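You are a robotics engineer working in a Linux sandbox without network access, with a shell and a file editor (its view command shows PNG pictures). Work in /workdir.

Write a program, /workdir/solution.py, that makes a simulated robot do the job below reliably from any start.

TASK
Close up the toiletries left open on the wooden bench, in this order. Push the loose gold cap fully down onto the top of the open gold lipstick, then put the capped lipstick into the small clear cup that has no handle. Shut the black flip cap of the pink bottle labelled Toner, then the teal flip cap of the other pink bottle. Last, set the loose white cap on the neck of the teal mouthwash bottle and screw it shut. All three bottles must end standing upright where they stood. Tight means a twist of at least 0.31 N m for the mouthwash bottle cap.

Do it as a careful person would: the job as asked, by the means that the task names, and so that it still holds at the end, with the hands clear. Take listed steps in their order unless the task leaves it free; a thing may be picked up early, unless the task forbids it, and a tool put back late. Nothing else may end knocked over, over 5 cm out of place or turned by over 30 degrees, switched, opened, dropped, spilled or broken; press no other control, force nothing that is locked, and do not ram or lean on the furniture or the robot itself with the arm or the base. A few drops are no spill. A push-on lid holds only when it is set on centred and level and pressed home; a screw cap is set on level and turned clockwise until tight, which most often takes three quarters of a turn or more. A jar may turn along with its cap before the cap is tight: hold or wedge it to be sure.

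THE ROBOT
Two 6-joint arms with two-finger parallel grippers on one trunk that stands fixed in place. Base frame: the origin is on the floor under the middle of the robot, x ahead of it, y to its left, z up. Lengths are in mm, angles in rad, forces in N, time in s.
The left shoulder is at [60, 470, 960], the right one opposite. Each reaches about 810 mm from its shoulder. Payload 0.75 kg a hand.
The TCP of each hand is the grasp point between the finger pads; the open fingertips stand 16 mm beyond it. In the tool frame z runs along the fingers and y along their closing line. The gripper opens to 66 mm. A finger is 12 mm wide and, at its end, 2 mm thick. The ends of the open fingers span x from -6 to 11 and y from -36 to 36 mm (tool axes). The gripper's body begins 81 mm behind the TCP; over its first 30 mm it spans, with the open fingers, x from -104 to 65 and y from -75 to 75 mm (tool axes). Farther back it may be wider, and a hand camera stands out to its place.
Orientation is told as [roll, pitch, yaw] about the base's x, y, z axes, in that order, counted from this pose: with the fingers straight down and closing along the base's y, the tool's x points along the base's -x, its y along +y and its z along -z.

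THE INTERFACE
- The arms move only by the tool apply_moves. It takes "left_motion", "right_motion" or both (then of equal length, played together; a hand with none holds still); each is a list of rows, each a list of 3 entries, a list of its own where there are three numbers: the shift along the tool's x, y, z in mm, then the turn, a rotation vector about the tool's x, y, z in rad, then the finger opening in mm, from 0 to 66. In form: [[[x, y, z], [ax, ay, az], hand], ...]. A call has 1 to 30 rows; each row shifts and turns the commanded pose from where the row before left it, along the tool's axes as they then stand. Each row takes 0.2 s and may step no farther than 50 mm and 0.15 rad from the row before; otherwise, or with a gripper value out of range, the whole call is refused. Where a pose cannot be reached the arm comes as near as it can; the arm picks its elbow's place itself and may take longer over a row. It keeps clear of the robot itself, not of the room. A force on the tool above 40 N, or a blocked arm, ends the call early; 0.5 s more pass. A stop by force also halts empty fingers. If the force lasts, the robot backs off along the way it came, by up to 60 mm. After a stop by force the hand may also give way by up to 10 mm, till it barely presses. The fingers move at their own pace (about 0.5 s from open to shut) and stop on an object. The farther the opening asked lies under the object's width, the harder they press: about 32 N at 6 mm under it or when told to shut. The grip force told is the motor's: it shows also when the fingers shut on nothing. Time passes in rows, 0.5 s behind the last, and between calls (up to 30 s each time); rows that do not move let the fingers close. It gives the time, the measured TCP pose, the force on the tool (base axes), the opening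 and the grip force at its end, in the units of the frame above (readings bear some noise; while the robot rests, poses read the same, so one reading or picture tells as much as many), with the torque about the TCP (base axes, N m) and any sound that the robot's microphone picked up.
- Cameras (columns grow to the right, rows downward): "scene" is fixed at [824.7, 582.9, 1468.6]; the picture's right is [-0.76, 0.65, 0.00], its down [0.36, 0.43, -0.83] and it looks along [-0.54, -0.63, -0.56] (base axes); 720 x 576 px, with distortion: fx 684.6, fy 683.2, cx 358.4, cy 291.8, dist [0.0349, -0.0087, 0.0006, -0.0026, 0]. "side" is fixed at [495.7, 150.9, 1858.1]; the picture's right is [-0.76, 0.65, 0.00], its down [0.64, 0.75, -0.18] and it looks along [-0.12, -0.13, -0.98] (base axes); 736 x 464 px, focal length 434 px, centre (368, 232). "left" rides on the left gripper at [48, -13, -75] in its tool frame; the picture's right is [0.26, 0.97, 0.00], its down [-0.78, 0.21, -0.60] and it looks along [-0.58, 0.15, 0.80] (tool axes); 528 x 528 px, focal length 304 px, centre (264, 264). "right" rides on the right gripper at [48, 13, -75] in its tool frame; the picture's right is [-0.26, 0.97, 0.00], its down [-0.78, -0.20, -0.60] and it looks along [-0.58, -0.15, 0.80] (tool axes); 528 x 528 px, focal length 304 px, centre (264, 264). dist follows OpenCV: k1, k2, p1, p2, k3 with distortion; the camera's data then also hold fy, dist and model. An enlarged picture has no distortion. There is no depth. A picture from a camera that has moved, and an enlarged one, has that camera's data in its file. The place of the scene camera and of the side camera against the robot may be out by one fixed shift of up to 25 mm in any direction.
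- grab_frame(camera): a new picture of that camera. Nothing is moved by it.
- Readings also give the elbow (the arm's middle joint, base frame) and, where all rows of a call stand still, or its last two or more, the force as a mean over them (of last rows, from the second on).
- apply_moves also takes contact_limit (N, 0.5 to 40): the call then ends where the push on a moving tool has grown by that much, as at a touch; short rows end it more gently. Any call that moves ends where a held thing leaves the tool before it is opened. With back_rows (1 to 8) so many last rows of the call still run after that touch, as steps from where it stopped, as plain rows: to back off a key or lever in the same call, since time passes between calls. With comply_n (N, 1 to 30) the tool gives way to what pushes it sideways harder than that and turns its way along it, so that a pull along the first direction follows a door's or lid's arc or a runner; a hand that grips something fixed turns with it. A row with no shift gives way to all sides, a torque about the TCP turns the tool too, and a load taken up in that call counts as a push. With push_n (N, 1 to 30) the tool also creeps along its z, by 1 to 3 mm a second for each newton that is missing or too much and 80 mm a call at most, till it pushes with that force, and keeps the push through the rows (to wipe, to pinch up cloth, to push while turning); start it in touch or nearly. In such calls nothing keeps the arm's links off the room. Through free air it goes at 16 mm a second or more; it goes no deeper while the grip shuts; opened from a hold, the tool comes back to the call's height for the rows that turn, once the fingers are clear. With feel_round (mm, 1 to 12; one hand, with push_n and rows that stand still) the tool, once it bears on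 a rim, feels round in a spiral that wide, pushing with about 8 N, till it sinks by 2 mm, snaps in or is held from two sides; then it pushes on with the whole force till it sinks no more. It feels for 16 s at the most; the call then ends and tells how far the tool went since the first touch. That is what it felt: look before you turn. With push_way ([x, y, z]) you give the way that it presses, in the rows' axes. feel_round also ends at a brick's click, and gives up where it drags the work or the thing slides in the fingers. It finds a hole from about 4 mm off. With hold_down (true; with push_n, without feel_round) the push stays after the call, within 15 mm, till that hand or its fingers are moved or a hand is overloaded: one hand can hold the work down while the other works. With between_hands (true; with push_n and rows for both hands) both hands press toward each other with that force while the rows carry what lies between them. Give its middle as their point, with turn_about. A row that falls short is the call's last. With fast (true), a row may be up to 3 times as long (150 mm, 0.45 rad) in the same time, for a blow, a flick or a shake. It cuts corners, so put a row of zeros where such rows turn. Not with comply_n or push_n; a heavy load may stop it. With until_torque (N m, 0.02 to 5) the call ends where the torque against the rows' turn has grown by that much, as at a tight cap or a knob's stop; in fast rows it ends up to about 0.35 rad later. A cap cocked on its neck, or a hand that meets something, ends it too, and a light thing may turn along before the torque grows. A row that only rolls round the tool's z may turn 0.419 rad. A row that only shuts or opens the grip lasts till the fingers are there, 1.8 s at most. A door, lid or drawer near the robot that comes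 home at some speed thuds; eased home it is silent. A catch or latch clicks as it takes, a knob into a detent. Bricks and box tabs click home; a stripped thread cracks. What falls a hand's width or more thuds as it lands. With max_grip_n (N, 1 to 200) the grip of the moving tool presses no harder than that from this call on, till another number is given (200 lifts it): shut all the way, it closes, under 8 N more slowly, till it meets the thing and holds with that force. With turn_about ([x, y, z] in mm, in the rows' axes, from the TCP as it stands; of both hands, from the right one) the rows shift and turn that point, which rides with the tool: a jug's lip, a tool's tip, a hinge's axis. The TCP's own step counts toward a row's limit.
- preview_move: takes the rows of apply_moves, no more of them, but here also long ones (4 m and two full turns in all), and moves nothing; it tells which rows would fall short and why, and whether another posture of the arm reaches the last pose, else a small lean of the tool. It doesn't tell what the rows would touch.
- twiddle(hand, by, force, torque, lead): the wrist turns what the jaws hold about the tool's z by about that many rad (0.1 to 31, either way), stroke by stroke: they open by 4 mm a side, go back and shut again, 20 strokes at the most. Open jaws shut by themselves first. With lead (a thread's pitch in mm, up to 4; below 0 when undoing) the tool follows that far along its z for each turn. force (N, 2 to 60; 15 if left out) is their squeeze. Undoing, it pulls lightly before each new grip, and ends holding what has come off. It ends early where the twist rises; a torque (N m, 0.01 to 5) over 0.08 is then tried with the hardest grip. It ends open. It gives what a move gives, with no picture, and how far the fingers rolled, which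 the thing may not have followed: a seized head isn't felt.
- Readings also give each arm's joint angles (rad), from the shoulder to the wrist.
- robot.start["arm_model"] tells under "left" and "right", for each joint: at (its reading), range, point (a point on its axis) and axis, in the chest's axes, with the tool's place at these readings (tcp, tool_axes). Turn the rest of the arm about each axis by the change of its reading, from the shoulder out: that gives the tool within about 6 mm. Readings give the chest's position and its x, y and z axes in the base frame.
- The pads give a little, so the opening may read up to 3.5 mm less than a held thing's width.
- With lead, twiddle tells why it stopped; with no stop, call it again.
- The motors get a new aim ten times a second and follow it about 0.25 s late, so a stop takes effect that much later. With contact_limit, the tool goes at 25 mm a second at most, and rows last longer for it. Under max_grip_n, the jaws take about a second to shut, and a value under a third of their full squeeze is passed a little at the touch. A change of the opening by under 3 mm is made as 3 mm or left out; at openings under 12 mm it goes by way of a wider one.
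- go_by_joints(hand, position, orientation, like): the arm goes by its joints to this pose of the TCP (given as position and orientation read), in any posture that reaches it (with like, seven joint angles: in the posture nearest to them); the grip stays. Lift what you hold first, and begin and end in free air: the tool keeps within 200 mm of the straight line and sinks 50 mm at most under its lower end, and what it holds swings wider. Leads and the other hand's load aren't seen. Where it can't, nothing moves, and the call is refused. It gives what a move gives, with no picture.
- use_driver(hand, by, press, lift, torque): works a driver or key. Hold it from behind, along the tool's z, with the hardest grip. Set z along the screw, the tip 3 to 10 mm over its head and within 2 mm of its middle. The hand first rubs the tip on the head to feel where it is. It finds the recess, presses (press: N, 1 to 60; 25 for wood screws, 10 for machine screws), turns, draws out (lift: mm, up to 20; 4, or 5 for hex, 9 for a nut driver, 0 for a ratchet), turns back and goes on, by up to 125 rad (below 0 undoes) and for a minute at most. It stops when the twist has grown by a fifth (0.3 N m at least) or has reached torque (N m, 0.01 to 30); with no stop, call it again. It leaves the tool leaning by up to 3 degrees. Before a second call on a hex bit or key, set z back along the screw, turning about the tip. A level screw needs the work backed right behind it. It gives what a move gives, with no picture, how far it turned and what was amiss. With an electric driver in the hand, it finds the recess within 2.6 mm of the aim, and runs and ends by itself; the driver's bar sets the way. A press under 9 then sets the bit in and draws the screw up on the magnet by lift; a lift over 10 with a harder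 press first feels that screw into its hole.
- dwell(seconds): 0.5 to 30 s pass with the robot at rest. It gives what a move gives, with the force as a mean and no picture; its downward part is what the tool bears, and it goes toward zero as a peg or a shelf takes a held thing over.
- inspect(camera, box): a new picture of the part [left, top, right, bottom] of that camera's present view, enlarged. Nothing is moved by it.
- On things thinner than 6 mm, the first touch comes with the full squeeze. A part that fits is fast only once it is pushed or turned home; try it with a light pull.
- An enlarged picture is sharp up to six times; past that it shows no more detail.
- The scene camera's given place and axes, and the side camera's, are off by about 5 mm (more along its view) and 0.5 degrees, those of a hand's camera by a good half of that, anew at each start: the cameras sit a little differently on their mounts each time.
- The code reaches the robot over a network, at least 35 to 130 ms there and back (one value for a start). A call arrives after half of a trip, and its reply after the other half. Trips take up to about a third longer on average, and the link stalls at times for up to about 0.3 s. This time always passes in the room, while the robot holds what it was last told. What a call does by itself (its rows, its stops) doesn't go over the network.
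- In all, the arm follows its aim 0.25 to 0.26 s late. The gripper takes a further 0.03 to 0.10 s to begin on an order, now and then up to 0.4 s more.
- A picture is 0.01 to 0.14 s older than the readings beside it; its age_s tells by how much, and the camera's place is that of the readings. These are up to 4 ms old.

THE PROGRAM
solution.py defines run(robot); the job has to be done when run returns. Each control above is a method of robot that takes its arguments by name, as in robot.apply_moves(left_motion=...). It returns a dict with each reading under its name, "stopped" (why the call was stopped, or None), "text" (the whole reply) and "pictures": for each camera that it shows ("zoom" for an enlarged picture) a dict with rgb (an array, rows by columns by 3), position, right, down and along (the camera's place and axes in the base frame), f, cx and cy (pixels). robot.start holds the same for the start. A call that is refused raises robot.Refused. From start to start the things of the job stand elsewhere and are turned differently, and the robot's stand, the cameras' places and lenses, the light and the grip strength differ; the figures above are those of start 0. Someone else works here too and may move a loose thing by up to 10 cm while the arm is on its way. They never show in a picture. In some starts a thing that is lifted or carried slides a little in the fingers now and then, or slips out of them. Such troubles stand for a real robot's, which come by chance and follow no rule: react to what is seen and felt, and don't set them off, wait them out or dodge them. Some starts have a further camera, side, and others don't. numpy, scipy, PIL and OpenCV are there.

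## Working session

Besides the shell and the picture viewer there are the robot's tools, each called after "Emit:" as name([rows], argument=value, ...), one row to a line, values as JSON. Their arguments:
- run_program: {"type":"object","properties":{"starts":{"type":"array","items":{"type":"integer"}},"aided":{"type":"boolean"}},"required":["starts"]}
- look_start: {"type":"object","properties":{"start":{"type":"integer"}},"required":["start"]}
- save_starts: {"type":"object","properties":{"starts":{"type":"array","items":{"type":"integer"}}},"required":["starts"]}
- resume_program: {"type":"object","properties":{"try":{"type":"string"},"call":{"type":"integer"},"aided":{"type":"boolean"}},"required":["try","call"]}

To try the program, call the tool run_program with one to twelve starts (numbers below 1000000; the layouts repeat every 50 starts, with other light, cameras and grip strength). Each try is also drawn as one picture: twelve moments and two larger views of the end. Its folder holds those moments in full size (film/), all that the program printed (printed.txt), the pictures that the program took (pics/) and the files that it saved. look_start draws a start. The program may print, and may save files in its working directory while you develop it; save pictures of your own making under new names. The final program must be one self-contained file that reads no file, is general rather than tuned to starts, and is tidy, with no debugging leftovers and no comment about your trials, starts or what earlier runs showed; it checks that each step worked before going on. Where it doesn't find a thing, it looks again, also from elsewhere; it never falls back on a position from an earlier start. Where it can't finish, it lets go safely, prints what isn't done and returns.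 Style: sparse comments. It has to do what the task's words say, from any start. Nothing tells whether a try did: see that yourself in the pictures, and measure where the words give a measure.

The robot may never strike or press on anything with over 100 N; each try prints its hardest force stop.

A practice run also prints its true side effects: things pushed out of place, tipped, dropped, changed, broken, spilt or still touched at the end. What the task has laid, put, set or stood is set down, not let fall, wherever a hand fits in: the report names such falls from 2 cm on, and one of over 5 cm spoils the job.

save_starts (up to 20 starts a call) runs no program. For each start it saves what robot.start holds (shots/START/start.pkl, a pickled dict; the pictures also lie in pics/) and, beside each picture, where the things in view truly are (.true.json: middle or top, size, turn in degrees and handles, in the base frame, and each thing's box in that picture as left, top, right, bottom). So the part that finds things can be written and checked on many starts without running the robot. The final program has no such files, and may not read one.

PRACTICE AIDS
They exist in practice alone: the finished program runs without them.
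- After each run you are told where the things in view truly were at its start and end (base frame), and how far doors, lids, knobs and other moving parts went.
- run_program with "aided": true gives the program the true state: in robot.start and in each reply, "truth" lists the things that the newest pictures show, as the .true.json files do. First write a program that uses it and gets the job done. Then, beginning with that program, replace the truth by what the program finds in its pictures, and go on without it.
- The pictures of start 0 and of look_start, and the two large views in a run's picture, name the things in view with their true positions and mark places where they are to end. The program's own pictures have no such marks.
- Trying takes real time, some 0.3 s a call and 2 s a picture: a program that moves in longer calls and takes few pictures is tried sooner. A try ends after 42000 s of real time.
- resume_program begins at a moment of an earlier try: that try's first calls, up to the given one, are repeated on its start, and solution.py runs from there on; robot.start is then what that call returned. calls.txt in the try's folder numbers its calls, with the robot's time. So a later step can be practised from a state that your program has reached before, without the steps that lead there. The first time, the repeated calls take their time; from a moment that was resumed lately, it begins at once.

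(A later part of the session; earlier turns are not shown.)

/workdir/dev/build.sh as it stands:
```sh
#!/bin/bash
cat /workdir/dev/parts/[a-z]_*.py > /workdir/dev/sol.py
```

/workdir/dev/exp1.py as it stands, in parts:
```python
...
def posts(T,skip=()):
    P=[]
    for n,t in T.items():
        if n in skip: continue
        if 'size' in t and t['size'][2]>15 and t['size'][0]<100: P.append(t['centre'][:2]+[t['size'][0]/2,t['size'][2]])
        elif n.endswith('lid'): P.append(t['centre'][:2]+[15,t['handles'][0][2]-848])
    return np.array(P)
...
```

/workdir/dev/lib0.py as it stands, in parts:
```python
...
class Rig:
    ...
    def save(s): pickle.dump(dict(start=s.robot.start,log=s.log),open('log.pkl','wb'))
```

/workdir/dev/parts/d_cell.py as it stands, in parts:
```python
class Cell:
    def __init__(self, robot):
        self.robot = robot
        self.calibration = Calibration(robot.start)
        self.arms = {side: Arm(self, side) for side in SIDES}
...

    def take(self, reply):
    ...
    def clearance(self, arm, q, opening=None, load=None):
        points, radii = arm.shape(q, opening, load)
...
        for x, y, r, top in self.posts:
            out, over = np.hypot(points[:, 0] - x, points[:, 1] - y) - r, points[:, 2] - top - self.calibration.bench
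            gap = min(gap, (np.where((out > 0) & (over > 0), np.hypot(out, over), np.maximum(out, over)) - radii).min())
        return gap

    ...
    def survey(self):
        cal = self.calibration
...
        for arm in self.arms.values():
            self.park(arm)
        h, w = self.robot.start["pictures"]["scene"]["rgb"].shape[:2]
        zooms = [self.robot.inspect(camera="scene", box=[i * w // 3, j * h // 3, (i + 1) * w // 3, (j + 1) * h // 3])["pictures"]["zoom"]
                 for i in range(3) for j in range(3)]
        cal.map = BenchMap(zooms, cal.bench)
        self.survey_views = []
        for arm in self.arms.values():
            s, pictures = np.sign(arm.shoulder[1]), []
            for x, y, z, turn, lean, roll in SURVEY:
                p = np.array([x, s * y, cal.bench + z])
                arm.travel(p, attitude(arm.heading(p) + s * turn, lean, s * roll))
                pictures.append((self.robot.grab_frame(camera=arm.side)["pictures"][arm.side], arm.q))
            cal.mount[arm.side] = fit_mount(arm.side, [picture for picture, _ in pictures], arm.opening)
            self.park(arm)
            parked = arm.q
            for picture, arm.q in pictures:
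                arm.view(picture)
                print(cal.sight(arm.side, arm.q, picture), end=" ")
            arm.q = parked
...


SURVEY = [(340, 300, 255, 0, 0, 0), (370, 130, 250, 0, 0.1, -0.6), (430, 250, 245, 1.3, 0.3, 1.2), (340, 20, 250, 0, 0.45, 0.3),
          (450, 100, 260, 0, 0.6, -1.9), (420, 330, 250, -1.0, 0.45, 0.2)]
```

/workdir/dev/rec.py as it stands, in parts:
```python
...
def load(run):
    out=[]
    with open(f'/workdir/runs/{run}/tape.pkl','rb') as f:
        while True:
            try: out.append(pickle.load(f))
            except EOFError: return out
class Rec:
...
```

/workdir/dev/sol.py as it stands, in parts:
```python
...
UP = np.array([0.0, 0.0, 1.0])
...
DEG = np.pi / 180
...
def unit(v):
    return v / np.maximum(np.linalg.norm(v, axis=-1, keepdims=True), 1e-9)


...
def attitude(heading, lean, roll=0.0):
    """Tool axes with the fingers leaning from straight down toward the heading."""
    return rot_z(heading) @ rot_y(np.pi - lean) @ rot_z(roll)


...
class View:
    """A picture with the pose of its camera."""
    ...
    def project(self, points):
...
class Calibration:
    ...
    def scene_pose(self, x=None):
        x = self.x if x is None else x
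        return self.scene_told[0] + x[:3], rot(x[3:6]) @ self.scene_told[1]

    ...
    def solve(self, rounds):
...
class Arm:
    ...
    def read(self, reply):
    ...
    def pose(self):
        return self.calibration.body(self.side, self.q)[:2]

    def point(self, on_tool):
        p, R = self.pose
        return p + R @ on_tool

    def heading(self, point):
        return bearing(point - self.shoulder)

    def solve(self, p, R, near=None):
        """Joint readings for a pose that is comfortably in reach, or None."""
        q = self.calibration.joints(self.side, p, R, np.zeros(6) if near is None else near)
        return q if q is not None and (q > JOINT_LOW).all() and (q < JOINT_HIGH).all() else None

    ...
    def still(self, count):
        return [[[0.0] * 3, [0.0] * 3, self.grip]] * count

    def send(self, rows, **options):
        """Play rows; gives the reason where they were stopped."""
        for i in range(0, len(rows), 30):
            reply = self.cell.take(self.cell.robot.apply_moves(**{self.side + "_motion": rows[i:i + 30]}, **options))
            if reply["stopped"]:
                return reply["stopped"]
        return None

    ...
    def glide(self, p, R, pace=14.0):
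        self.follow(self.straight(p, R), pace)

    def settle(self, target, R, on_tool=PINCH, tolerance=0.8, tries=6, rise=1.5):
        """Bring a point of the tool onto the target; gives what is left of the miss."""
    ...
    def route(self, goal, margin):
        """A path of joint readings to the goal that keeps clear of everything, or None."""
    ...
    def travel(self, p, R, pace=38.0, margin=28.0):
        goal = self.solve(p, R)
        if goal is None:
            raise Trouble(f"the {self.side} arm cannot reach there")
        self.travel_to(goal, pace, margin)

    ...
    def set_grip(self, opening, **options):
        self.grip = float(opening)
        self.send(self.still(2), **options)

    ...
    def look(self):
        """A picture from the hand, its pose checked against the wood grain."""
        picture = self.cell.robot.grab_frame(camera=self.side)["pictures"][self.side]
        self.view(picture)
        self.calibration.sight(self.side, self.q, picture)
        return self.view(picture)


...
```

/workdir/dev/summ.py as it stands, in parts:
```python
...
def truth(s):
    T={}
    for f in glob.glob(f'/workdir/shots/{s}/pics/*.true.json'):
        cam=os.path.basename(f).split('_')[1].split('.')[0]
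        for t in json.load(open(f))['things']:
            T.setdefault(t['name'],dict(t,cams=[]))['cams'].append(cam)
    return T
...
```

```bash
cd /workdir/dev; cat parts/a_base.py
```

```text
"""Close up the toiletries: cap the lipstick and put it in the cup, shut two flip caps, screw on the mouthwash cap.

Lengths are in mm, angles in rad. "World" is the base frame as calibrated from the bench's wood grain.
"""
import cv2
import numpy as np
from scipy.spatial.distance import cdist
from scipy.spatial.transform import Rotation

UP = np.array([0.0, 0.0, 1.0])
SIDES = ("left", "right")
DEG = np.pi / 180


class Trouble(Exception):
    """A step that did not work."""


# ---------------------------------------------------------------- geometry

def unit(v):
    return v / np.maximum(np.linalg.norm(v, axis=-1, keepdims=True), 1e-9)


def norm(v):
    return float(np.linalg.norm(v))


def rot(vector):
    return cv2.Rodrigues(np.asarray(vector, float))[0]


def rotvec(R):
    return Rotation.from_matrix(R).as_rotvec()


def rot_y(a):
    c, s = np.cos(a), np.sin(a)
    return np.array([[c, 0, s], [0, 1, 0], [-s, 0, c]])


def rot_z(a):
    c, s = np.cos(a), np.sin(a)
    return np.array([[c, -s, 0], [s, c, 0], [0, 0, 1]])


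def flat(angle):
    return np.array([np.cos(angle), np.sin(angle), 0.0])


def bearing(v):
    return float(np.arctan2(v[1], v[0]))


def angle_between(a, b):
    return float(np.arccos(np.clip(unit(a) @ unit(b), -1, 1)))


def turn_onto(a, b):
    return rot(unit(np.cross(a, b)) * angle_between(a, b))


def attitude(heading, lean, roll=0.0):
    """Tool axes with the fingers leaning from straight down toward the heading."""
    return rot_z(heading) @ rot_y(np.pi - lean) @ rot_z(roll)


def jacobian(f, x, steps):
    base = f(x)
    return base, np.stack([(f(x + d) - base) / s for d, s in zip(np.diag(steps), steps)], -1)


def grid(*axes):
    return np.stack(np.meshgrid(*axes, indexing="ij"), -1).reshape(-1, len(axes))


# ---------------------------------------------------------------- the arm's build

UPPER_ARM, CRANK, FOREARM, HAND = np.hypot(60, 300), np.arctan2(60, 300), 300.0, 199.7
JOINT_LOW = np.array([-2.0, -1.0, 0.52, -2.8, -1.7, -2.8])
JOINT_HIGH = np.array([2.0, 1.15, 2.8, 2.8, 2.12, 2.8])
OPEN = 66.0
PINCH = np.array([3.0, 0.0, 11.0])
CAMERA_AT = {"left": np.array([48.25, -12.72, -74.72]), "right": np.array([48.24, 12.72, -75.52])}
CAMERA_AXES = {side: Rotation.from_matrix(np.array([[0.256 * s, 0.9667, 0], [-0.7758, 0.2055 * s, -0.5966],
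                                                    [-0.5767, 0.1527 * s, 0.8025]]).T).as_matrix()
               for side, s in zip(SIDES, (1, -1))}


def forward(q):
    """TCP, tool axes, elbow and wrist, from the shoulder."""
    waist = rot_z(q[0])
    elbow = waist @ rot_y(q[1] + CRANK)[:, 2] * UPPER_ARM
    R = waist @ rot_y(q[1] + q[2])
    wrist = elbow + R[:, 2] * FOREARM
    R = R @ rot_z(q[3]) @ rot_y(q[4]) @ rot_z(q[5])
    return wrist + R[:, 2] * HAND, R, elbow, wrist


def inverse(p, R, near):
    wrist = p - R[:, 2] * HAND
    d = norm(wrist)
    if not 100 < d < UPPER_ARM + FOREARM - 0.1:
        return None
    pitch = (np.arctan2(norm(wrist[:2]), wrist[2]) - CRANK
             - np.arccos((UPPER_ARM ** 2 + d * d - FOREARM ** 2) / (2 * UPPER_ARM * d)))
    bend = CRANK + np.arccos((d * d - UPPER_ARM ** 2 - FOREARM ** 2) / (2 * UPPER_ARM * FOREARM))
    M = (rot_z(bearing(wrist)) @ rot_y(pitch + bend)).T @ R
    both = [np.array([bearing(wrist), pitch, bend, np.arctan2(s * M[1, 2], s * M[0, 2]),
                      s * np.arccos(np.clip(M[2, 2], -1, 1)), np.arctan2(s * M[2, 1], -s * M[2, 0])]) for s in (1, -1)]
    return min(both, key=lambda q: abs(q[3] - near[3]))


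def loft(*sections, spacing=9.0):
    """Points on a solid given by rectangular sections (z, x0, x1, y0, y1)."""
    points = []
    for a, b in zip(sections, sections[1:]):
        for z, x0, x1, y0, y1 in np.linspace(a, b, int(abs(a[0] - b[0]) / spacing) + 2):
            xs, ys = (np.linspace(u, v, int((v - u) / spacing) + 2) for u, v in ((x0, x1), (y0, y1)))
            points += [grid(xs, [y0, y1], [z]), grid([x0, x1], ys, [z])]
    return np.unique(np.vstack(points).round(1), axis=0)


FINGER = loft((16, -2, 9, 0, 2.5), (-20, -14, 17, 3, 17), (-36, -21, 21, 5, 25), (-52, -27, 28, 6, 27),
              (-71, -19, 19, 7, 27), spacing=7)
PALM = np.vstack([loft((-71, -19, 19, -76, 76), (-100, -20, 31, -76, 76), spacing=13),
                  loft((-84, -40, -20, -16, 16), (-133, -62, 14, -16, 16), spacing=13),
                  loft((-92, -104, -95, -24, 24), (-114, -115, -60, -24, 24), (-137, -78, -68, -24, 24), spacing=13),
                  loft((-66, 40, 65, -27, 27), (-92, 30, 65, -27, 27), spacing=13),
                  loft((-140, -24, 24, -29, 29), (-220, -28, 28, -29, 29), spacing=18)])


def fingers(opening):
    one = FINGER + [0, opening / 2, 0]
    return np.vstack([one, one * [1, -1, 1]])


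def finger_edges(opening):
    """Points on the fingers' outline as the hand camera sees it, their tangents and the side that is dark."""
    points, tangents, dark = [], [], []
    for s in (1, -1):
        for a, b, count, sign in (((8.3, 2.3, 15.3), (15.5, 16.7, -19.2), 10, 1),
                                  ((-1.3, -0.1, 15.3), (-13.4, 3.2, -19.2), 10, -1),
                                  ((8.3, -0.1, 15.3), (-1.3, -0.1, 15.3), 4, -1)):
            a, b = ((np.array(v) + [0, opening / 2, 0]) * [1, s, 1] for v in (a, b))
            points.append(a + np.linspace(0.15, 0.85, count)[:, None] * (b - a))
            tangents += [unit(b - a)] * count
            dark += [sign * s] * count
    return np.vstack(points), np.array(tangents), np.array(dark)


# ---------------------------------------------------------------- pictures

def blur(image, sigma):
    return cv2.GaussianBlur(np.asarray(image, np.float32), (0, 0), sigma)


def sample(image, uv, interpolation=cv2.INTER_LINEAR):
    """Image values at the pixel positions uv, an array of rows by columns by 2."""
    return cv2.remap(image, np.asarray(uv, np.float32), None, interpolation, borderMode=cv2.BORDER_REPLICATE)


def told_pose(picture):
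    axes = np.array([picture["right"], picture["down"], picture["along"]], float).T
    return np.array(picture["position"], float), Rotation.from_matrix(axes).as_matrix()


class View:
    """A picture with the pose of its camera."""

    def __init__(self, picture, p, R, camera=None):
        self.picture, self.rgb, self.p, self.R, self.camera = picture, picture["rgb"], p, R, camera
        self.f = picture["f"]
        self.K = np.array([[self.f, 0, picture["cx"] - 0.5], [0, picture.get("fy", self.f), picture["cy"] - 0.5],
                           [0, 0, 1]])
        self.size = np.array(self.rgb.shape[1::-1])
        self.hidden = np.zeros(self.rgb.shape[:2], np.float32)
        self.tones = None

    def project(self, points):
        d = (points - self.p) @ self.R
        depth = np.maximum(d[..., 2], 1e-3)
        x, y = d[..., 0] / depth, d[..., 1] / depth
        if self.picture.get("dist") is not None:
            k1, k2, p1, p2, k3 = self.picture["dist"]
            r2 = np.minimum(x * x + y * y, 2.0)
            s = 1 + r2 * (k1 + r2 * (k2 + r2 * k3))
            x, y = x * s + 2 * p1 * x * y + p2 * (r2 + 2 * x * x), y * s + p1 * (r2 + 2 * y * y) + 2 * p2 * x * y
        return np.clip(np.stack([x * self.K[0, 0] + self.K[0, 2], y * self.K[1, 1] + self.K[1, 2]], -1), -2e4, 2e4)

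    def within(self, uv, margin=2):
        return ((uv >= margin) & (uv <= self.size - 1 - margin)).all(-1)

    def normals(self, points, tangents):
        uv = self.project(points)
        return uv, unit(self.project(points + 0.1 * tangents) - uv)[:, ::-1] * [1, -1]


def plane_to_rays(p, R, height):
    return R.T @ np.array([[1, 0, -p[0]], [0, 1, -p[1]], [0, 0, height - p[2]]])


def mapped(H, points):
    out = np.c_[points, np.ones(len(points))] @ H.T
    return out[:, :2] / out[:, 2:]


def peaks(strength, offsets):
    """Position and height of each row's highest peak."""
    i = strength[:, 1:-1].argmax(1) + 1
    before, top, after = (strength[np.arange(len(i)), i + k] for k in (-1, 0, 1))
    shift = np.clip(0.5 * (before - after) / np.minimum(before - 2 * top + after, -1e-6), -1, 1)
    return offsets[i] + shift * (offsets[1] - offsets[0]), top


def fit_mount(side, pictures, opening):
    """The hand camera's pose in the tool frame, from the outline of the fingers."""
    at, axes = CAMERA_AT[side], CAMERA_AXES[side]
    grey = np.mean([picture["rgb"].mean(2) for picture in pictures], 0)
    points, tangents, dark = finger_edges(opening)

    def view(x):
        return View(pictures[0], at + axes @ x[:3], axes @ rot(x[3:]))

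    told = view(np.zeros(6))
    outward = told.normals(points, tangents)[1] * dark[:, None]
    shifts = grid(np.arange(-7, 7.1, 0.7), np.arange(-7, 7.1, 0.7), np.arange(-16, 16.1, 2))
    uv = told.project(points - (shifts @ axes.T)[:, None])
    level = np.log(blur(grey, 1.5) + 15)
    contrast = np.clip(sample(level, uv + 2 * outward) - sample(level, uv - 2 * outward), -0.8, 0.8).mean(1)
    x = np.r_[shifts[contrast.argmax()], 0, 0, 0]
    spread = np.array([3, 3, 6, 0.25 * DEG, 0.25 * DEG, 0.25 * DEG])
    for reach in (5, 4, 3, 2, 2):
        offsets = np.arange(-reach, reach + 0.1, 0.5)
        uv, J = jacobian(lambda v: view(v).project(points), x, spread * 1e-3)
        profile = sample(blur(grey, 0.7), uv[:, None] + outward[:, None] * offsets[:, None], cv2.INTER_CUBIC)
        miss, strength = peaks(np.gradient(profile, axis=1), offsets)
        J = np.einsum("ni,nij->nj", outward, J)
        weight = (strength > 3) * 25 / (1 + (4 * miss / reach) ** 2)
        x = x + np.linalg.solve(J.T * weight @ J + np.diag(spread ** -2), J.T @ (weight * miss) - x / spread ** 2)
    if np.mean((abs(miss) < 0.6) & (strength > 3)) < 0.7:
        raise Trouble(f"the {side} hand's camera does not show its fingers clearly")
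    return view(x).p, view(x).R


# ---------------------------------------------------------------- calibration from the wood grain

def wood_mask(rgb):
    level = np.log(blur(rgb, 1) + 1)
    tones = np.dstack([level[..., 0] - level[..., 1], level[..., 1] - level[..., 2], level[..., 1]])
    warm = (tones > [0.04, 0.08, 4.1]).all(2)
    if warm.sum() < 100:
        return warm
    warm &= tones[..., 2] >= np.percentile(tones[warm][:, 2], 70) - 0.4
    like = (abs(tones - np.median(tones[warm], 0)) < [0.1, 0.17, 0.4]).all(2) & (level[..., 1] < np.log(254))
    return cv2.erode(like.astype(np.uint8), np.ones((5, 5), np.uint8)) > 0


def grain(rgb, mask, fine):
    level, weight = np.log(rgb[..., 1:].mean(2, dtype=np.float32) + 5), mask.astype(np.float32)

    def mean(image, sigma):
        return blur(image * weight, sigma) / (blur(weight, sigma) + 1e-4)

    detail = (mean(level, fine) - mean(level, 4 * fine)) * weight
    return detail / np.sqrt(mean(detail ** 2, 12) + 1e-5)


def warp_basis(uv):
    u, v = uv.T
    one, zero = np.ones(len(u)), np.zeros(len(u))
    return np.stack([np.c_[one, u, v, zero, zero, zero, u * u, u * v], np.c_[zero, zero, zero, one, u, v, u * v, v * v]], 1)


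class BenchMap:
    """The scene camera's pictures laid out on the bench, 1 mm a pixel."""
    ORIGIN, SIZE = (220, -620), (600, 1280)

    def __init__(self, zooms, height):
        p, R = told_pose(zooms[0])
        self.to_rays = plane_to_rays(p, R, height) @ [[1, 0, self.ORIGIN[0]], [0, 1, self.ORIGIN[1]], [0, 0, 1]]
        self.rgb = np.zeros(self.SIZE[::-1] + (3,), np.uint8)
        for zoom in zooms:
            tile = self.lay_out(cv2.GaussianBlur(zoom["rgb"], (0, 0), 0.8), View(zoom, p, R).K @ self.to_rays)
            self.rgb = np.maximum(self.rgb, tile)
        self.mask = wood_mask(self.rgb)
        self.grain = {fine: grain(self.rgb, self.mask, fine) for fine in (1, 2)}

    def lay_out(self, rgb, H):
        out = cv2.warpPerspective(rgb, H, self.SIZE, flags=cv2.INTER_LINEAR | cv2.WARP_INVERSE_MAP)
        out[H[2, 0] * np.arange(self.SIZE[0]) + H[2, 1] * np.arange(self.SIZE[1])[:, None] + H[2, 2] < 20] = 0
        return out

    def search(self, rgb, H):
        """Improve a homography from the map to a picture that may be several centimetres out."""
        laid = self.lay_out(rgb, H)
        mask = wood_mask(laid)
        detail, pairs = grain(laid, mask, 1), []
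        for i in range(0, self.SIZE[1] - 72, 24):
            for j in range(0, self.SIZE[0] - 48, 24):
                if mask[i:i + 72, j:j + 48].mean() > 0.6:
                    patch, i0, j0 = detail[i:i + 72, j:j + 48], max(i - 75, 0), max(j - 75, 0)
                    score = cv2.matchTemplate(self.grain[1][i0:i + 147, j0:j + 123], patch, cv2.TM_CCORR)
                    _, best, _, (dj, di) = cv2.minMaxLoc(score)
                    if best > 0.3 * (patch ** 2).sum():
                        pairs.append((j0 + dj + 24, i0 + di + 36, j + 24, i + 36))
        if len(pairs) < 12:
            return H
        squash, pairs = np.diag([1, 0.4, 1]), np.array(pairs) * [1, 0.4, 1, 0.4]
        change = cv2.findHomography(pairs[:, :2], pairs[:, 2:], cv2.RANSAC, 2.0, maxIters=5000)[0]
        return H if change is None else H @ np.linalg.inv(squash) @ change @ squash

    def match(self, rgb, H, scales):
        """Four map points, their places in the picture and the covariance of that, or None."""
        corners = np.array([[-1, -1], [1, -1], [1, 1], [-1, 1.0]])
        from_corners = np.linalg.inv(warp_basis(corners).reshape(8, 8))
        for fine in scales:
            for _ in range(7):
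                laid = self.lay_out(rgb, H)
                mask = wood_mask(laid) & self.mask
                if mask.sum() < 4000:
                    return None
                x, y, w, h = cv2.boundingRect(mask.astype(np.uint8))
                box = np.s_[y:y + h, x:x + w]
                seen, known = grain(laid[box], mask[box], fine), self.grain[fine][box]
                rows, columns = (2 * k for k in np.nonzero(mask[box][::2, ::2]))
                at = np.c_[columns + x, rows + y]
                middle, half = at.mean(0), at.std(0) * 0.8 + 1
                slope = np.stack(np.gradient((seen + known) / 2)[::-1], -1)[rows, columns]
                J = np.einsum("ni,nij->nj", slope, warp_basis((at - middle) / half)) @ from_corners
                miss = (known - seen)[rows, columns]
                agreement = blur(seen * known, 10)[rows, columns]
                weight = np.clip(agreement - 0.15, 0.02, 1) / (1 + miss ** 2)
                information = J.T * weight @ J
                step = 1.3 * np.linalg.solve(information + np.eye(8), J.T @ (weight * miss)).reshape(4, 2)
                anchors = middle + corners * half
                H = H @ cv2.getPerspectiveTransform(np.float32(anchors), np.float32(anchors + step))
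                if abs(step).max() < 0.06:
                    break
        if np.corrcoef(seen[rows, columns], known[rows, columns])[0, 1] < 0.35:
            return None
        return anchors, mapped(H, anchors), np.linalg.inv(information / 12 + np.eye(8) / 25) + 0.01 * np.eye(8)


class Calibration:
    """Where the scene camera, the bench and the hands truly are, as against the readings."""
    # scene camera's shift and turn, bench height; for each arm joint offsets, sag, shoulder shift, camera's turn
    SPREAD = np.r_[[14] * 3, [0.5 * DEG] * 3, 30,
                   np.tile(np.r_[np.r_[1, 1, 1.2, 3, 3, 3, 0.4, 0.4, 0.4] * DEG, [1.5] * 3, [0.2 * DEG] * 3], 2)]
    PLAY = np.r_[np.r_[0.05, 0.08, 0.08, 0.1, 0.1, 0.1] * DEG, [0.35] * 3]
    BENCH_GUESS = 850.0

    def __init__(self, start):
        self.x = np.zeros(len(self.SPREAD))
        self.scene_told = told_pose(start["pictures"]["scene"])
        self.shoulder = {side: np.array(start["chest position"]) + start["arm_model"][side]["point"][1] for side in SIDES}
        self.mount = {side: (CAMERA_AT[side], CAMERA_AXES[side]) for side in SIDES}
        self.play = {side: np.zeros(9) for side in SIDES}
        self.sightings = []
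        self.map = None

    @property
    def bench(self):
        return self.BENCH_GUESS + self.x[6]

    def scene_pose(self, x=None):
        x = self.x if x is None else x
        return self.scene_told[0] + x[:3], rot(x[3:6]) @ self.scene_told[1]

    def errors(self, side, q, x=None, play=None):
        """Joint errors, the shoulder's place and the hand camera's turn."""
        own = (self.x if x is None else x)[7:].reshape(2, -1)[SIDES.index(side)]
        play = self.play[side] if play is None else play
        upper, fore, hand = np.sin([q[1] + CRANK, q[1] + q[2], q[1] + q[2] + q[4] * np.cos(q[3])])
        sag = np.array([0, own[6] * (upper + 0.8 * fore + 0.3 * hand - 1.2), own[7] * (fore + 0.5 * hand - 1), 0,
                        own[8] * hand * np.cos(q[3]), 0])
        return own[:6] + sag + play[:6], self.shoulder[side] + own[9:12] + play[6:], own[12:]

    def body(self, side, q, x=None, play=None):
        offsets, shoulder, _ = self.errors(side, q, x, play)
        p, R, elbow, wrist = forward(q + offsets)
        return p + shoulder, R, elbow + shoulder, wrist + shoulder

    def joints(self, side, p, R, near):
        """The readings at which the tool truly has this pose, or None."""
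        true = inverse(p - self.errors(side, near)[1], R, near)
        if true is None:
            return None
        return true - self.errors(side, true - self.errors(side, true)[0])[0]

    def camera_on_tool(self, side, x=None):
        turn = rot(self.errors(side, np.zeros(6), x)[2])
        return PINCH + turn @ (self.mount[side][0] - PINCH), turn @ self.mount[side][1]

    def camera_pose(self, side, q, x=None, play=None):
        p, R = self.body(side, q, x, play)[:2]
        at, axes = self.camera_on_tool(side, x)
        return p + R @ at, R @ axes

    def misfit(self, sighting, x, play):
        side, q, hand_rays, scene_rays, _ = sighting
        height = self.BENCH_GUESS + x[6]
        hits = [mapped(np.linalg.inv(plane_to_rays(*pose, height)), rays)
                for pose, rays in ((self.camera_pose(side, q, x, play), hand_rays), (self.scene_pose(x), scene_rays))]
        return (hits[0] - hits[1]).ravel()

    def weigh(self, sighting):
        """A sighting's misfit, its inverse covariance with the joints' play in it, and the play that explains it."""
        miss, J = jacobian(lambda play: self.misfit(sighting, self.x, play), np.zeros(9), self.PLAY * 0.1)
        weight = np.linalg.inv(sighting[4] + J * self.PLAY ** 2 @ J.T)
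        return miss, weight, -self.PLAY ** 2 * (J.T @ weight @ miss)

    def solve(self, rounds):
        for _ in range(rounds):
            information, pull = np.diag(self.SPREAD ** -2), -self.x / self.SPREAD ** 2
            for sighting in self.sightings:
                miss, weight, _ = self.weigh(sighting)
                J = jacobian(lambda x: self.misfit(sighting, x, np.zeros(9)), self.x, self.SPREAD * 1e-3)[1]
                weight = weight / np.sqrt(1 + miss @ weight @ miss / 25)
                information, pull = information + J.T @ weight @ J, pull - J.T @ weight @ miss
            self.x = self.x + np.linalg.solve(information, pull)

    def count(self, side):
        return sum(sighting[0] == side for sighting in self.sightings)

    def sight(self, side, q, picture):
        """Take in one picture of a hand camera; tells whether its grain was recognised."""
        new = self.count(side) < 3
        view = View(picture, *self.camera_pose(side, q))
        H = (view.K @ plane_to_rays(view.p, view.R, self.bench)
             @ np.linalg.inv(plane_to_rays(*self.scene_pose(), self.bench)) @ self.map.to_rays)
        close = view.f / (view.p[2] - self.bench) * 0.4
        rgb = cv2.GaussianBlur(view.rgb, (0, 0), close) if close > 0.5 else view.rgb
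        found = self.map.match(rgb, self.map.search(rgb, H) if new else H, (2, 1))
        if found is None:
            return False
        anchors, pixels, covariance = found
        sighting = (side, q, mapped(np.linalg.inv(view.K), pixels), mapped(self.map.to_rays, anchors), covariance)
        before = self.x
        self.sightings.append(sighting)
        self.solve(6 if new else 2)
        miss, weight, play = self.weigh(sighting)
        if miss @ weight @ miss > 120:
            self.x = before
            self.sightings.pop()
            return False
        self.play[side] = play
        return True
```

```bash
cd /workdir/dev; cat parts/c_arm.py parts/d_cell.py rec.py exp1.py
```

```text
# ---------------------------------------------------------------- moving

class Arm:
    """One arm, moved in world coordinates with its joints' friction made up for."""
    SLACK = np.array([1.0, 1.0, 1.2, 4.0, 4.0, 5.0]) * 1e-3

    def __init__(self, cell, side):
        self.cell, self.side, self.calibration = cell, side, cell.calibration
        self.shoulder = self.calibration.shoulder[side]
        self.grip, self.load = OPEN, np.zeros((0, 3))
        self.drag = np.zeros((2, 6))
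        self.read(cell.robot.start)
        self.aim = self.q.copy()

    def read(self, reply):
        key = self.side + "_"
        near = np.array(reply[key + "joint angles"])[[0, 1, 3, 4, 5, 6]] * ([-1, 1, 1, -1, 1, -1] if self.side == "left" else 1)
        R = Rotation.from_euler("xyz", reply[key + "orientation"]).as_matrix() * [-1, 1, -1]
        q = inverse(reply[key + "position"] - self.shoulder, R, near)
        self.q = near if q is None or abs(q - near).max() > 0.05 else q
        self.opening = reply[key + "opening"]
        self.force = np.array(reply.get(key + "mean force", reply[key + "contact_force"]))
        self.moment = np.array(reply[key + "moment"])

    @property
    def pose(self):
        return self.calibration.body(self.side, self.q)[:2]

    def point(self, on_tool):
        p, R = self.pose
        return p + R @ on_tool

    def heading(self, point):
        return bearing(point - self.shoulder)

    def solve(self, p, R, near=None):
        """Joint readings for a pose that is comfortably in reach, or None."""
        q = self.calibration.joints(self.side, p, R, np.zeros(6) if near is None else near)
        return q if q is not None and (q > JOINT_LOW).all() and (q < JOINT_HIGH).all() else None

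    def shape(self, q, opening=None, load=None):
        """The arm as points with radii."""
        p, R, elbow, wrist = self.calibration.body(self.side, q)
        hand = np.vstack([fingers(self.grip if opening is None else opening), PALM, self.load if load is None else load])
        links = np.vstack([np.linspace(wrist, elbow, 9)[1:], np.linspace(elbow, self.shoulder, 5)[1:]])
        return np.vstack([p + hand @ R.T, links]), np.r_[np.zeros(len(hand)), 50, 55, 55, 50, [42] * 8]

    def lag(self, q):
        """Reading less aim, for joints that rise and for joints that fall."""
        reach = norm(forward(q)[0][:2])
        return np.array([[-3, 2, -1, -3, -4, -4], [3, 12 + 0.05 * reach, 11, 3, 4, 4]]) * 1e-3 + self.drag

    def rows(self, aims, pace):
        rows, (p, R) = [], forward(self.aim)[:2]
        for start, end in zip([self.aim] + aims, aims):
            probe = [forward(q)[:2] for q in np.linspace(start, end, 5)]
            need = max(max(norm(b[0] - a[0]), 300 * norm(rotvec(a[1].T @ b[1]))) for a, b in zip(probe, probe[1:]))
            for q in np.linspace(start, end, int(4 * need / pace) + 2)[1:]:
                p_next, R_next = forward(q)[:2]
                rows.append([(R.T @ (p_next - p)).tolist(), rotvec(R.T @ R_next).tolist(), self.grip])
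                p, R = p_next, R_next
        return rows

    def still(self, count):
        return [[[0.0] * 3, [0.0] * 3, self.grip]] * count

    def send(self, rows, **options):
        """Play rows; gives the reason where they were stopped."""
        for i in range(0, len(rows), 30):
            reply = self.cell.take(self.cell.robot.apply_moves(**{self.side + "_motion": rows[i:i + 30]}, **options))
            if reply["stopped"]:
                return reply["stopped"]
        return None

    def follow(self, path, pace=38.0, learn=True):
        """Pass through these joint readings."""
        band = self.lag(self.q)
        lag = self.q - self.aim
        if learn:
            self.drag += np.clip([np.minimum(lag - band[0], 0), np.maximum(lag - band[1], 0)], -0.012, 0.012)
        aims, aim, passed, way, start = [], self.aim, self.q, np.zeros(6), self.q
        for q in path:
            moves = abs(q - passed) > self.SLACK
            turns = moves & (np.sign(q - passed) != way)
            way = np.where(moves, np.sign(q - passed), way)
            if turns.any() and len(path) > 1:
                aim = np.where(turns, passed - np.where(way > 0, *self.lag(passed)), aim)
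                aims.append(aim)
            aim = np.where(moves, q - np.where(way > 0, *self.lag(q)), aim)
            aims.append(aim)
            passed = np.where(moves, q, passed)
        stopped = self.send(self.rows(aims, pace) + self.still(1))
        self.aim = aim
        if stopped:
            self.lose_aim()
            raise Trouble(f"the {self.side} arm was stopped: {stopped}")
        if learn:
            moved = (self.q - start) * way > 0.003
            surprise = np.clip(self.q - self.aim - self.lag(self.q), -0.01, 0.01)
            self.drag += 0.5 * surprise * np.array([moved & (way > 0), moved & (way < 0)])

    def lose_aim(self):
        self.aim = self.q - self.lag(self.q).mean(0)

    def straight(self, p, R, step=12.0, start=None):
        """Joint readings along a straight line to a pose."""
        q = self.q if start is None else start
        p0, R0 = self.calibration.body(self.side, q)[:2]
        turn, path = rotvec(R0.T @ R), []
        for t in np.linspace(0, 1, int(max(norm(p - p0), 200 * norm(turn)) / step) + 2)[1:]:
            q = self.calibration.joints(self.side, p0 + t * (p - p0), R0 @ rot(t * turn), q)
            if q is None:
                raise Trouble(f"the {self.side} arm cannot reach there")
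            path.append(q)
        return path

    def glide(self, p, R, pace=14.0):
        self.follow(self.straight(p, R), pace)

    def settle(self, target, R, on_tool=PINCH, tolerance=0.8, tries=6, rise=1.5):
        """Bring a point of the tool onto the target; gives what is left of the miss."""
        for attempt in range(tries + 1):
            miss = target - self.point(on_tool)
            level = norm(rotvec(self.pose[1].T @ R)) < 0.8 * DEG
            if attempt == tries or (norm(miss[:2]) < tolerance and abs(miss[2]) < rise and level):
                return miss
            q = self.calibration.joints(self.side, target - R @ on_tool, R, self.q)
            if q is None:
                raise Trouble(f"the {self.side} arm cannot reach there")
            # Wrist joints stick over small steps, so the big joints take up what they leave.
            q[3:] = np.where(abs(q - self.q)[3:] < 0.009, self.q[3:], q[3:])

            def place(big):
                p, axes = self.calibration.body(self.side, np.r_[big, q[3:]])[:2]
                return p + axes @ on_tool

            at, J = jacobian(place, q[:3], np.full(3, 1e-4))
            q[:3] += np.linalg.solve(J, target - at)
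            self.follow([q])

    def route(self, goal, margin):
        """A path of joint readings to the goal that keeps clear of everything, or None."""
        ends = self.q, goal
        least = [min(margin, self.cell.clearance(self, q) - 1) for q in ends]

        def free(corners):
            path = [q for a, b in zip(corners, corners[1:]) for q in np.linspace(a, b, int(abs(b - a).max() / 0.04) + 2)[1:]]
            for q in path[::4] + path:
                need = min([margin] + [gap + 60 * abs(q - end).max() for gap, end in zip(least, ends)])
                if (q < JOINT_LOW - 0.2).any() or (q > JOINT_HIGH + 0.06).any() or self.cell.clearance(self, q) < need:
                    return False
            return True

        lifts = [np.array([0, -a, b, 0, -c, 0]) for a, b, c in grid([0.08, 0.16, 0.3, 0.5], [0, 0.12, 0.3], [0, 0.25])]
        plans = [[]] + [[end + lift] for lift in lifts for end in (*ends, (self.q + goal) / 2)]
        plans += [[self.q + a, goal + b] for a in lifts[::2] + lifts[1::6] for b in lifts[::2] + lifts[1::6]]
        plans += [[self.q + a, np.r_[(self.q + a)[:3], (goal + a)[3:]], goal + a] for a in lifts]
        plans += [[self.q + a, np.r_[(goal + a)[:3], (self.q + a)[3:]], goal + a] for a in lifts]
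        plans = [[self.q] + plan + [goal] for plan in plans]
        plans.sort(key=lambda plan: np.linalg.norm(np.diff(plan, axis=0) * [3, 3, 2, 1, 1, 0.5], axis=1).sum())
        return next((plan[1:] for plan in plans if free(plan)), None)

    def travel(self, p, R, pace=38.0, margin=28.0):
        goal = self.solve(p, R)
        if goal is None:
            raise Trouble(f"the {self.side} arm cannot reach there")
        self.travel_to(goal, pace, margin)

    def travel_to(self, goal, pace=38.0, margin=28.0):
        path = self.route(goal, margin) or self.route(goal, margin / 2)
        if path is None:
            raise Trouble(f"the {self.side} arm has no clear way")
        self.calibration.play[self.side] = np.zeros(9)
        self.drag *= 0.5
        last = ([self.q] + path)[-2]
        ease = goal + (last - goal) * min(0.5, 0.03 / max(abs(last - goal).max(), 1e-6))
        self.follow(path[:-1] + [ease, goal], pace, learn=False)

    def set_grip(self, opening, **options):
        self.grip = float(opening)
        self.send(self.still(2), **options)

    def view(self, picture):
        p, R = told_pose(picture)
        R = R @ CAMERA_AXES[self.side].T
        q = inverse(p - R @ CAMERA_AT[self.side] - self.shoulder, R, self.q)
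        if q is not None and abs(q - self.q).max() < 0.05:
            self.q = q
        view = View(picture, *self.calibration.camera_pose(self.side, self.q), self.side)
        p, R = self.pose
        for half in np.split(p + fingers(self.opening) @ R.T, 2):
            ahead = half[(half - view.p) @ view.R[:, 2] > 8]
            cv2.fillConvexPoly(view.hidden, cv2.convexHull(view.project(ahead).astype(np.int32)), 1.0)
        return view

    def look(self):
        """A picture from the hand, its pose checked against the wood grain."""
        picture = self.cell.robot.grab_frame(camera=self.side)["pictures"][self.side]
        self.view(picture)
        self.calibration.sight(self.side, self.q, picture)
        return self.view(picture)


class Cell:
    def __init__(self, robot):
        self.robot = robot
        self.calibration = Calibration(robot.start)
        self.arms = {side: Arm(self, side) for side in SIDES}
        self.posts = np.zeros((0, 4))

    def take(self, reply):
        for arm in self.arms.values():
            arm.read(reply)
        self.reply = reply
        return reply

    def clearance(self, arm, q, opening=None, load=None):
        points, radii = arm.shape(q, opening, load)
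        gap = (points[:, 2] - radii).min() - self.calibration.bench
        for x, y, r, top in self.posts:
            out, over = np.hypot(points[:, 0] - x, points[:, 1] - y) - r, points[:, 2] - top - self.calibration.bench
            gap = min(gap, (np.where((out > 0) & (over > 0), np.hypot(out, over), np.maximum(out, over)) - radii).min())
        return gap

    def park(self, arm):
        p = arm.shoulder * [1, 1, 0] + [250, 0, self.calibration.bench + 290]
        arm.travel(p, attitude(0, 0.25))

    def survey(self):
        cal = self.calibration
        self.posts = np.array([[600, 0, 2000, 190]])
        for arm in self.arms.values():
            self.park(arm)
        h, w = self.robot.start["pictures"]["scene"]["rgb"].shape[:2]
        zooms = [self.robot.inspect(camera="scene", box=[i * w // 3, j * h // 3, (i + 1) * w // 3, (j + 1) * h // 3])["pictures"]["zoom"]
                 for i in range(3) for j in range(3)]
        cal.map = BenchMap(zooms, cal.bench)
        self.survey_views = []
        for arm in self.arms.values():
            s, pictures = np.sign(arm.shoulder[1]), []
            for x, y, z, turn, lean, roll in SURVEY:
                p = np.array([x, s * y, cal.bench + z])
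                arm.travel(p, attitude(arm.heading(p) + s * turn, lean, s * roll))
                pictures.append((self.robot.grab_frame(camera=arm.side)["pictures"][arm.side], arm.q))
            cal.mount[arm.side] = fit_mount(arm.side, [picture for picture, _ in pictures], arm.opening)
            self.park(arm)
            parked = arm.q
            for picture, arm.q in pictures:
                arm.view(picture)
                print(cal.sight(arm.side, arm.q, picture), end=" ")
            arm.q = parked


SURVEY = [(340, 300, 255, 0, 0, 0), (370, 130, 250, 0, 0.1, -0.6), (430, 250, 245, 1.3, 0.3, 1.2), (340, 20, 250, 0, 0.45, 0.3),
          (450, 100, 260, 0, 0.6, -1.9), (420, 330, 250, -1.0, 0.45, 0.2)]
"""dev harness: record replies, replay them, continue live"""
import pickle, cv2, numpy as np, os, traceback, time
class EndOfTape(BaseException): pass
def pack(r):
    r=dict(r)
    r['pictures']={k:dict(v,rgb=cv2.imencode('.png',v['rgb'])[1]) for k,v in r.get('pictures',{}).items()}
    return r
def unpack(r):
    r=dict(r)
    r['pictures']={k:dict(v,rgb=cv2.imdecode(v['rgb'],1)) for k,v in r.get('pictures',{}).items()}
    return r
def load(run):
    out=[]
    with open(f'/workdir/runs/{run}/tape.pkl','rb') as f:
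        while True:
            try: out.append(pickle.load(f))
            except EOFError: return out
class Rec:
    def __init__(s,robot=None,tape=None,upto=None,strict=True):
        s.robot=robot; s.n=0; s.tape=load(tape) if tape else None; s.upto=(len(s.tape)-1 if upto is None else upto) if tape else 0
        s.start=unpack(s.tape[0][2]) if tape else robot.start; s.truth={}; s.strict=strict; s.t=0
        s.Refused=robot.Refused if robot else type('Refused',(Exception,),{})
        s.f=open('tape.pkl','wb') if robot else None
        s.note('start',{},s.start)
    def note(s,name,kw,r):
        for t in r.get('truth',[]) or []: s.truth[t['name']]=t
        s.t=r.get('time_s',s.t)
        if s.f: pickle.dump((name,kw,pack(r)),s.f); s.f.flush()
    def __getattr__(s,name):
        def call(**kw):
            s.n+=1
            if s.n<=s.upto:
                nm,_,r=s.tape[s.n]
                if nm!=name: print('tape mismatch at',s.n,nm,name); raise EndOfTape()
                r=unpack(r)
            elif s.robot is None: raise EndOfTape()
            else: r=getattr(s.robot,name)(**kw)
            s.note(name,kw,r)
            if r.get('stopped'): print(f'   [{s.n}] stopped:',r['stopped'])
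            return r
        return call
from sol import *
import time
np.set_printoptions(precision=2,suppress=True,linewidth=200)
def posts(T,skip=()):
    P=[]
    for n,t in T.items():
        if n in skip: continue
        if 'size' in t and t['size'][2]>15 and t['size'][0]<100: P.append(t['centre'][:2]+[t['size'][0]/2,t['size'][2]])
        elif n.endswith('lid'): P.append(t['centre'][:2]+[15,t['handles'][0][2]-848])
    return np.array(P)
def report(cell):
    cal=cell.calibration; x=cal.x
    print('\nscene',x[:3],x[3:6]/DEG,'bench',cal.bench)
    for s,a in zip(SIDES,x[7:].reshape(2,-1)): print(s,a[:9]/DEG,a[9:12],a[12:]/DEG,'mount',cal.mount[s][0]-CAMERA_AT[s])
    print('chi2',np.array([(lambda m,w,p:m@w@m)(*cal.weigh(s)) for s in cal.sightings]))
def main(rb):
    t=time.time(); cell=Cell(rb); cell.survey(); report(cell); print('t',time.time()-t,rb.t,rb.n)
    return cell
```

```bash
cd /workdir/dev; python - <<'E'
import re
s=open('parts/d_cell.py').read()
s=s.replace('''        gap = (points[:, 2] - radii).min() - self.calibration.bench
''','''        gap = np.maximum(points[:, 2] - radii - self.calibration.bench - self.blanket, 240 - points[:, 0] - radii).min()
''')
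s=s.replace("self.posts = np.array([[600, 0, 2000, 190]])","self.blanket = 190")
s=s.replace("        self.posts = np.zeros((0, 4))\n","        self.posts, self.blanket = np.zeros((0, 4)), 0\n")
s=s.replace("            arm.q = parked\n","            arm.q = parked\n        self.blanket = 0\n")
open('parts/d_cell.py','w').write(s)
E
./build.sh; python - <<'E'
import sys; sys.path.insert(0,'/workdir/dev')
from sol import *
import pickle
st=pickle.load(open('/workdir/shots/0/start.pkl','rb'))
class R: start=st
c=Cell(R); c.blanket=190
for arm in c.arms.values():
    print(c.clearance(arm,arm.q))
    s=np.sign(arm.shoulder[1])
    p = arm.shoulder * [1, 1, 0] + [250, 0, 850 + 290]
    q=arm.solve(p,attitude(0,0.25)); print('park',q,c.clearance(arm,q), arm.route(q,28) is not None); arm.q=q
    for x,y,z,turn,lean,roll in SURVEY:
        p=np.array([x,s*y,850+z]); q=arm.solve(p,attitude(arm.heading(p)+s*turn,lean,s*roll)); print(q.round(2),c.clearance(arm,q), len(arm.route(q,28) or [])); arm.q=q
E
```

```text
78.06567940348373
park [ 0.         -0.49044547  1.78925492  0.          1.5927832   0.        ] 82.27076561933904 True
[-0.55 -0.1   1.53  0.    1.71  0.  ] 49.0 1
[-0.83  0.31  1.02  0.    1.71 -0.6 ] 41.33722703744638 1
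[-0.67  0.21  1.21  0.3   1.68 -0.2 ] 28.97286822039314 1
[-1.01  0.31  1.09  0.    1.29  0.3 ] 37.28979113526657 2
[-0.76  0.23  1.22  0.    1.09 -1.9 ] 37.46114073608737 1
[-0.16 -0.04  1.55 -0.42  1.47  1.42] 38.688481658781484 1
85.1675522333278
park [ 0.         -0.49044547  1.78925492  0.          1.5927832   0.        ] 82.27076561933904 True
[ 0.55 -0.1   1.53 -0.    1.71 -0.  ] 49.0 1
[ 0.83  0.31  1.02 -0.    1.71  0.6 ] 41.33722703744638 1
[ 0.67  0.21  1.21 -0.3   1.68  0.2 ] 28.97286822039314 1
[ 1.01  0.31  1.09 -0.    1.29 -0.3 ] 37.28979113526657 2
[ 0.76  0.23  1.22 -0.    1.09  1.9 ] 37.46114073608737 1
[ 0.16 -0.04  1.55  0.42  1.47 -1.42] 38.688481658781484 1
```

Emit:
run_program(starts=[0], aided=true)

```text
start 0: the program ran to its end; ended at 67 s after 37 calls; force stops 0; side effects: none; picture: runs/006_start0/film.png
truly, at the start (base frame, mm): lipstick middle [403.0, 67.0, 884.0], turned -78.0 degrees; rinsing cup middle [539.0, 305.0, 898.0], turned -80.0 degrees; toner bottle lid middle [563.0, 30.0, 1009.0], turned to 100.0 degrees (shut 0.0, open 150.0); cleanser bottle lid middle [496.0, -200.0, 1016.0], turned to 100.0 degrees (shut 0.0, open 150.0); mouthwash bottle middle [332.0, -113.0, 934.0], turned -174.0 degrees; mouthwash bottle cap middle [380.0, -190.0, 858.0], turned 90.0 degrees; lipstick cap middle [420.0, 220.0, 873.0], turned 90.0 degrees; cleanser bottle middle [520.0, -200.0, 924.0], turned 90.0 degrees; toner bottle middle [540.0, 30.0, 921.0], turned -90.0 degrees; bath thermometer power button middle [585.0, 172.0, 865.0], slid to -0.0 (shut 0.0, open 2.0); bath thermometer middle [585.0, 90.0, 857.0], turned -90.0 degrees; nail buffer middle [610.0, -110.0, 861.0], turned 82.0 degrees
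truly, at the end (base frame, mm): lipstick middle [403.0, 67.0, 884.0], turned -78.0 degrees; rinsing cup middle [539.0, 305.0, 898.0], turned -80.0 degrees; toner bottle lid middle [563.0, 30.0, 1009.0], turned to 100.0 degrees (shut 0.0, open 150.0); cleanser bottle lid middle [496.0, -200.0, 1016.0], turned to 100.0 degrees (shut 0.0, open 150.0); mouthwash bottle middle [332.0, -113.0, 934.0], turned -174.0 degrees; lipstick cap middle [420.0, 220.0, 873.0], turned 90.0 degrees; mouthwash bottle cap middle [380.0, -190.0, 858.0], turned 90.0 degrees; cleanser bottle middle [520.0, -200.0, 924.0], turned 90.0 degrees; rechargeable battery middle [600.0, -577.0, 857.0], turned 90.0 degrees; rechargeable battery middle [600.0, -603.0, 857.0], turned 90.0 degrees; bangle middle [620.0, 510.0, 853.0], turned 90.0 degrees; bangle middle [620.0, 435.0, 853.0], turned 90.0 degrees; blusher brush middle [600.0, -340.0, 863.0], turned 95.0 degrees; rechargeable battery middle [600.0, -629.0, 857.0], turned 90.0 degrees; rechargeable battery middle [600.0, -655.0, 857.0], turned 90.0 degrees
truly, parts that move: toner bottle lid turns from 0 (shut) to 150 (open) degrees: 100 at the start, 100 to 100 on the way, 100 at the end; cleanser bottle lid turns from 0 (shut) to 150 (open) degrees: 100 at the start, 100 to 100 on the way, 100 at the end; bath thermometer power button slides from 0 (shut) to 2 (open) mm: -0 at the start, -0 to -0 on the way, -0 at the end; wax heater dial turns from 0 (shut) to 140 (open) degrees: 0 at the start, 0 to 0 on the way, 0 at the end; label printer print button slides from 0 (shut) to 2 (open) mm: -0 at the start, -0 to -0 on the way, -0 at the end; steriliser box start button slides from 0 (shut) to 2 (open) mm: -0 at the start, -0 to -0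 on the way, -0 at the end; brush washer power button slides from 0 (shut) to 2 (open) mm: -0 at the start, -0 to -0 on the way, -0 at the end
True True True True True True True True True True True True 
scene [12.69 14.59  2.23] [-0.75  0.42 -0.04] bench 849.4957324837278
left [-0.57  0.03  0.09  1.43  0.   -1.89 -0.03 -0.01 -0.13] [-0.   -1.07 -0.15] [-0.02  0.16 -0.01] mount [-0.5  -1.94 -3.35]
right [ 0.83 -0.05  0.57 -2.73  0.04  1.68  0.12 -0.01  0.11] [-0.14  0.9   0.12] [-0.02  0.06  0.01] mount [ 0.32 -1.98 -0.33]
chi2 [0.33 0.8  2.95 1.83 1.2  9.42 1.12 0.23 1.96 2.55 0.77 1.77]
t 96.9474868774414 67.2 37
```

```bash
cd /workdir/dev; cat > exp2.py <<'E'
from exp1 import *
from PIL import Image
def show(rb,*names):
    out=[]
    for n in names:
        t=rb.truth[n]
        out.append(f"{n}: c{np.array(t['centre'])} "+' '.join(f"{k}={t[k]}" for k in ('tilt','yaw','now','foot_top_z') if k in t))
    return ' | '.join(out)
def snap(rb,cell,P,name,half=45,cam='scene'):
    v=View(rb.start['pictures']['scene'],*cell.calibration.scene_pose()); u=v.project(np.array(P,float))
    z=rb.inspect(camera=cam,box=[int(u[0]-half),int(u[1]-half),int(u[0]+half),int(u[1]+half)])['pictures']['zoom']
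    Image.fromarray(z['rgb']).save(name+'.png')
TIP=np.array([3.5,0,15.5])
def lid(rb,cell,arm,name,lean):
    T=rb.truth; b=T[name]; l=T[name+' lid']; print(l)
    c=np.array(b['centre']); piv=np.array(l['pivot']); d=unit((c-piv)*[1,1,0])
    arm.set_grip(0)
    R=attitude(arm.heading(c),lean)
    def at(a,r=27): return piv+r*(np.cos(a*DEG)*d+np.sin(a*DEG)*UP)
    cell.posts=posts(T)
    p0=piv-22*d+27*UP
    arm.travel(p0+45*UP-R@TIP,R); arm.look()
    arm.glide(p0-R@TIP,R); print('miss',arm.settle(p0,R,TIP)); v=arm.look(); snap(rb,cell,piv,'a0')
    for i,(x,z) in enumerate([(-12,27),(-7,27),(-2,27),(5,26),(12,24),(18,20),(22,15),(24,11)]):
        p=piv+x*d+z*UP; arm.glide(p-R@TIP,R,pace=4); snap(rb,cell,piv,f'a{i+1}')
        print(x,z,(arm.point(TIP)-piv)@np.c_[d,np.cross(UP,d),UP],arm.force,show(rb,name,name+' lid'))
    for n in (3,6,10,15,20):
        s=arm.send(arm.still(6),push_n=n,push_way=(arm.pose[1].T@-UP).tolist()); print(n,(arm.point(TIP)-piv)@np.c_[d,np.cross(UP,d),UP],arm.force,show(rb,name,name+' lid'),'\n',cell.reply['text'][-400:] if n==3 else '', {k:v for k,v in cell.reply.items() if 'sound' in k or 'heard' in k})
        print('lag',(arm.q-arm.aim)*1e3)
    snap(rb,cell,piv,'b0')
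    arm.send([[ (arm.pose[1].T@UP*10).tolist(),[0,0,0],0]]*4+arm.still(2)); print((arm.point(TIP)-piv)@np.c_[d,np.cross(UP,d),UP],arm.force,show(rb,name,name+' lid'))
    print(cell.reply.keys())
def main(rb):
    cell=Cell(rb); cell.survey()
    lid(rb,cell,cell.arms['right'],'cleanser bottle',0.3)
E
cat > ../solution.py <<'E'
import sys; sys.path.insert(0,'/workdir/dev')
from rec import Rec
import exp2
def run(robot):
    exp2.main(Rec(robot,'006_start0',37))
E
tail -3 ../runs/006_start0/calls.txt
```

```text
35 63.2 s apply_moves
36 63.3 s grab_frame
37 67.2 s apply_moves
```

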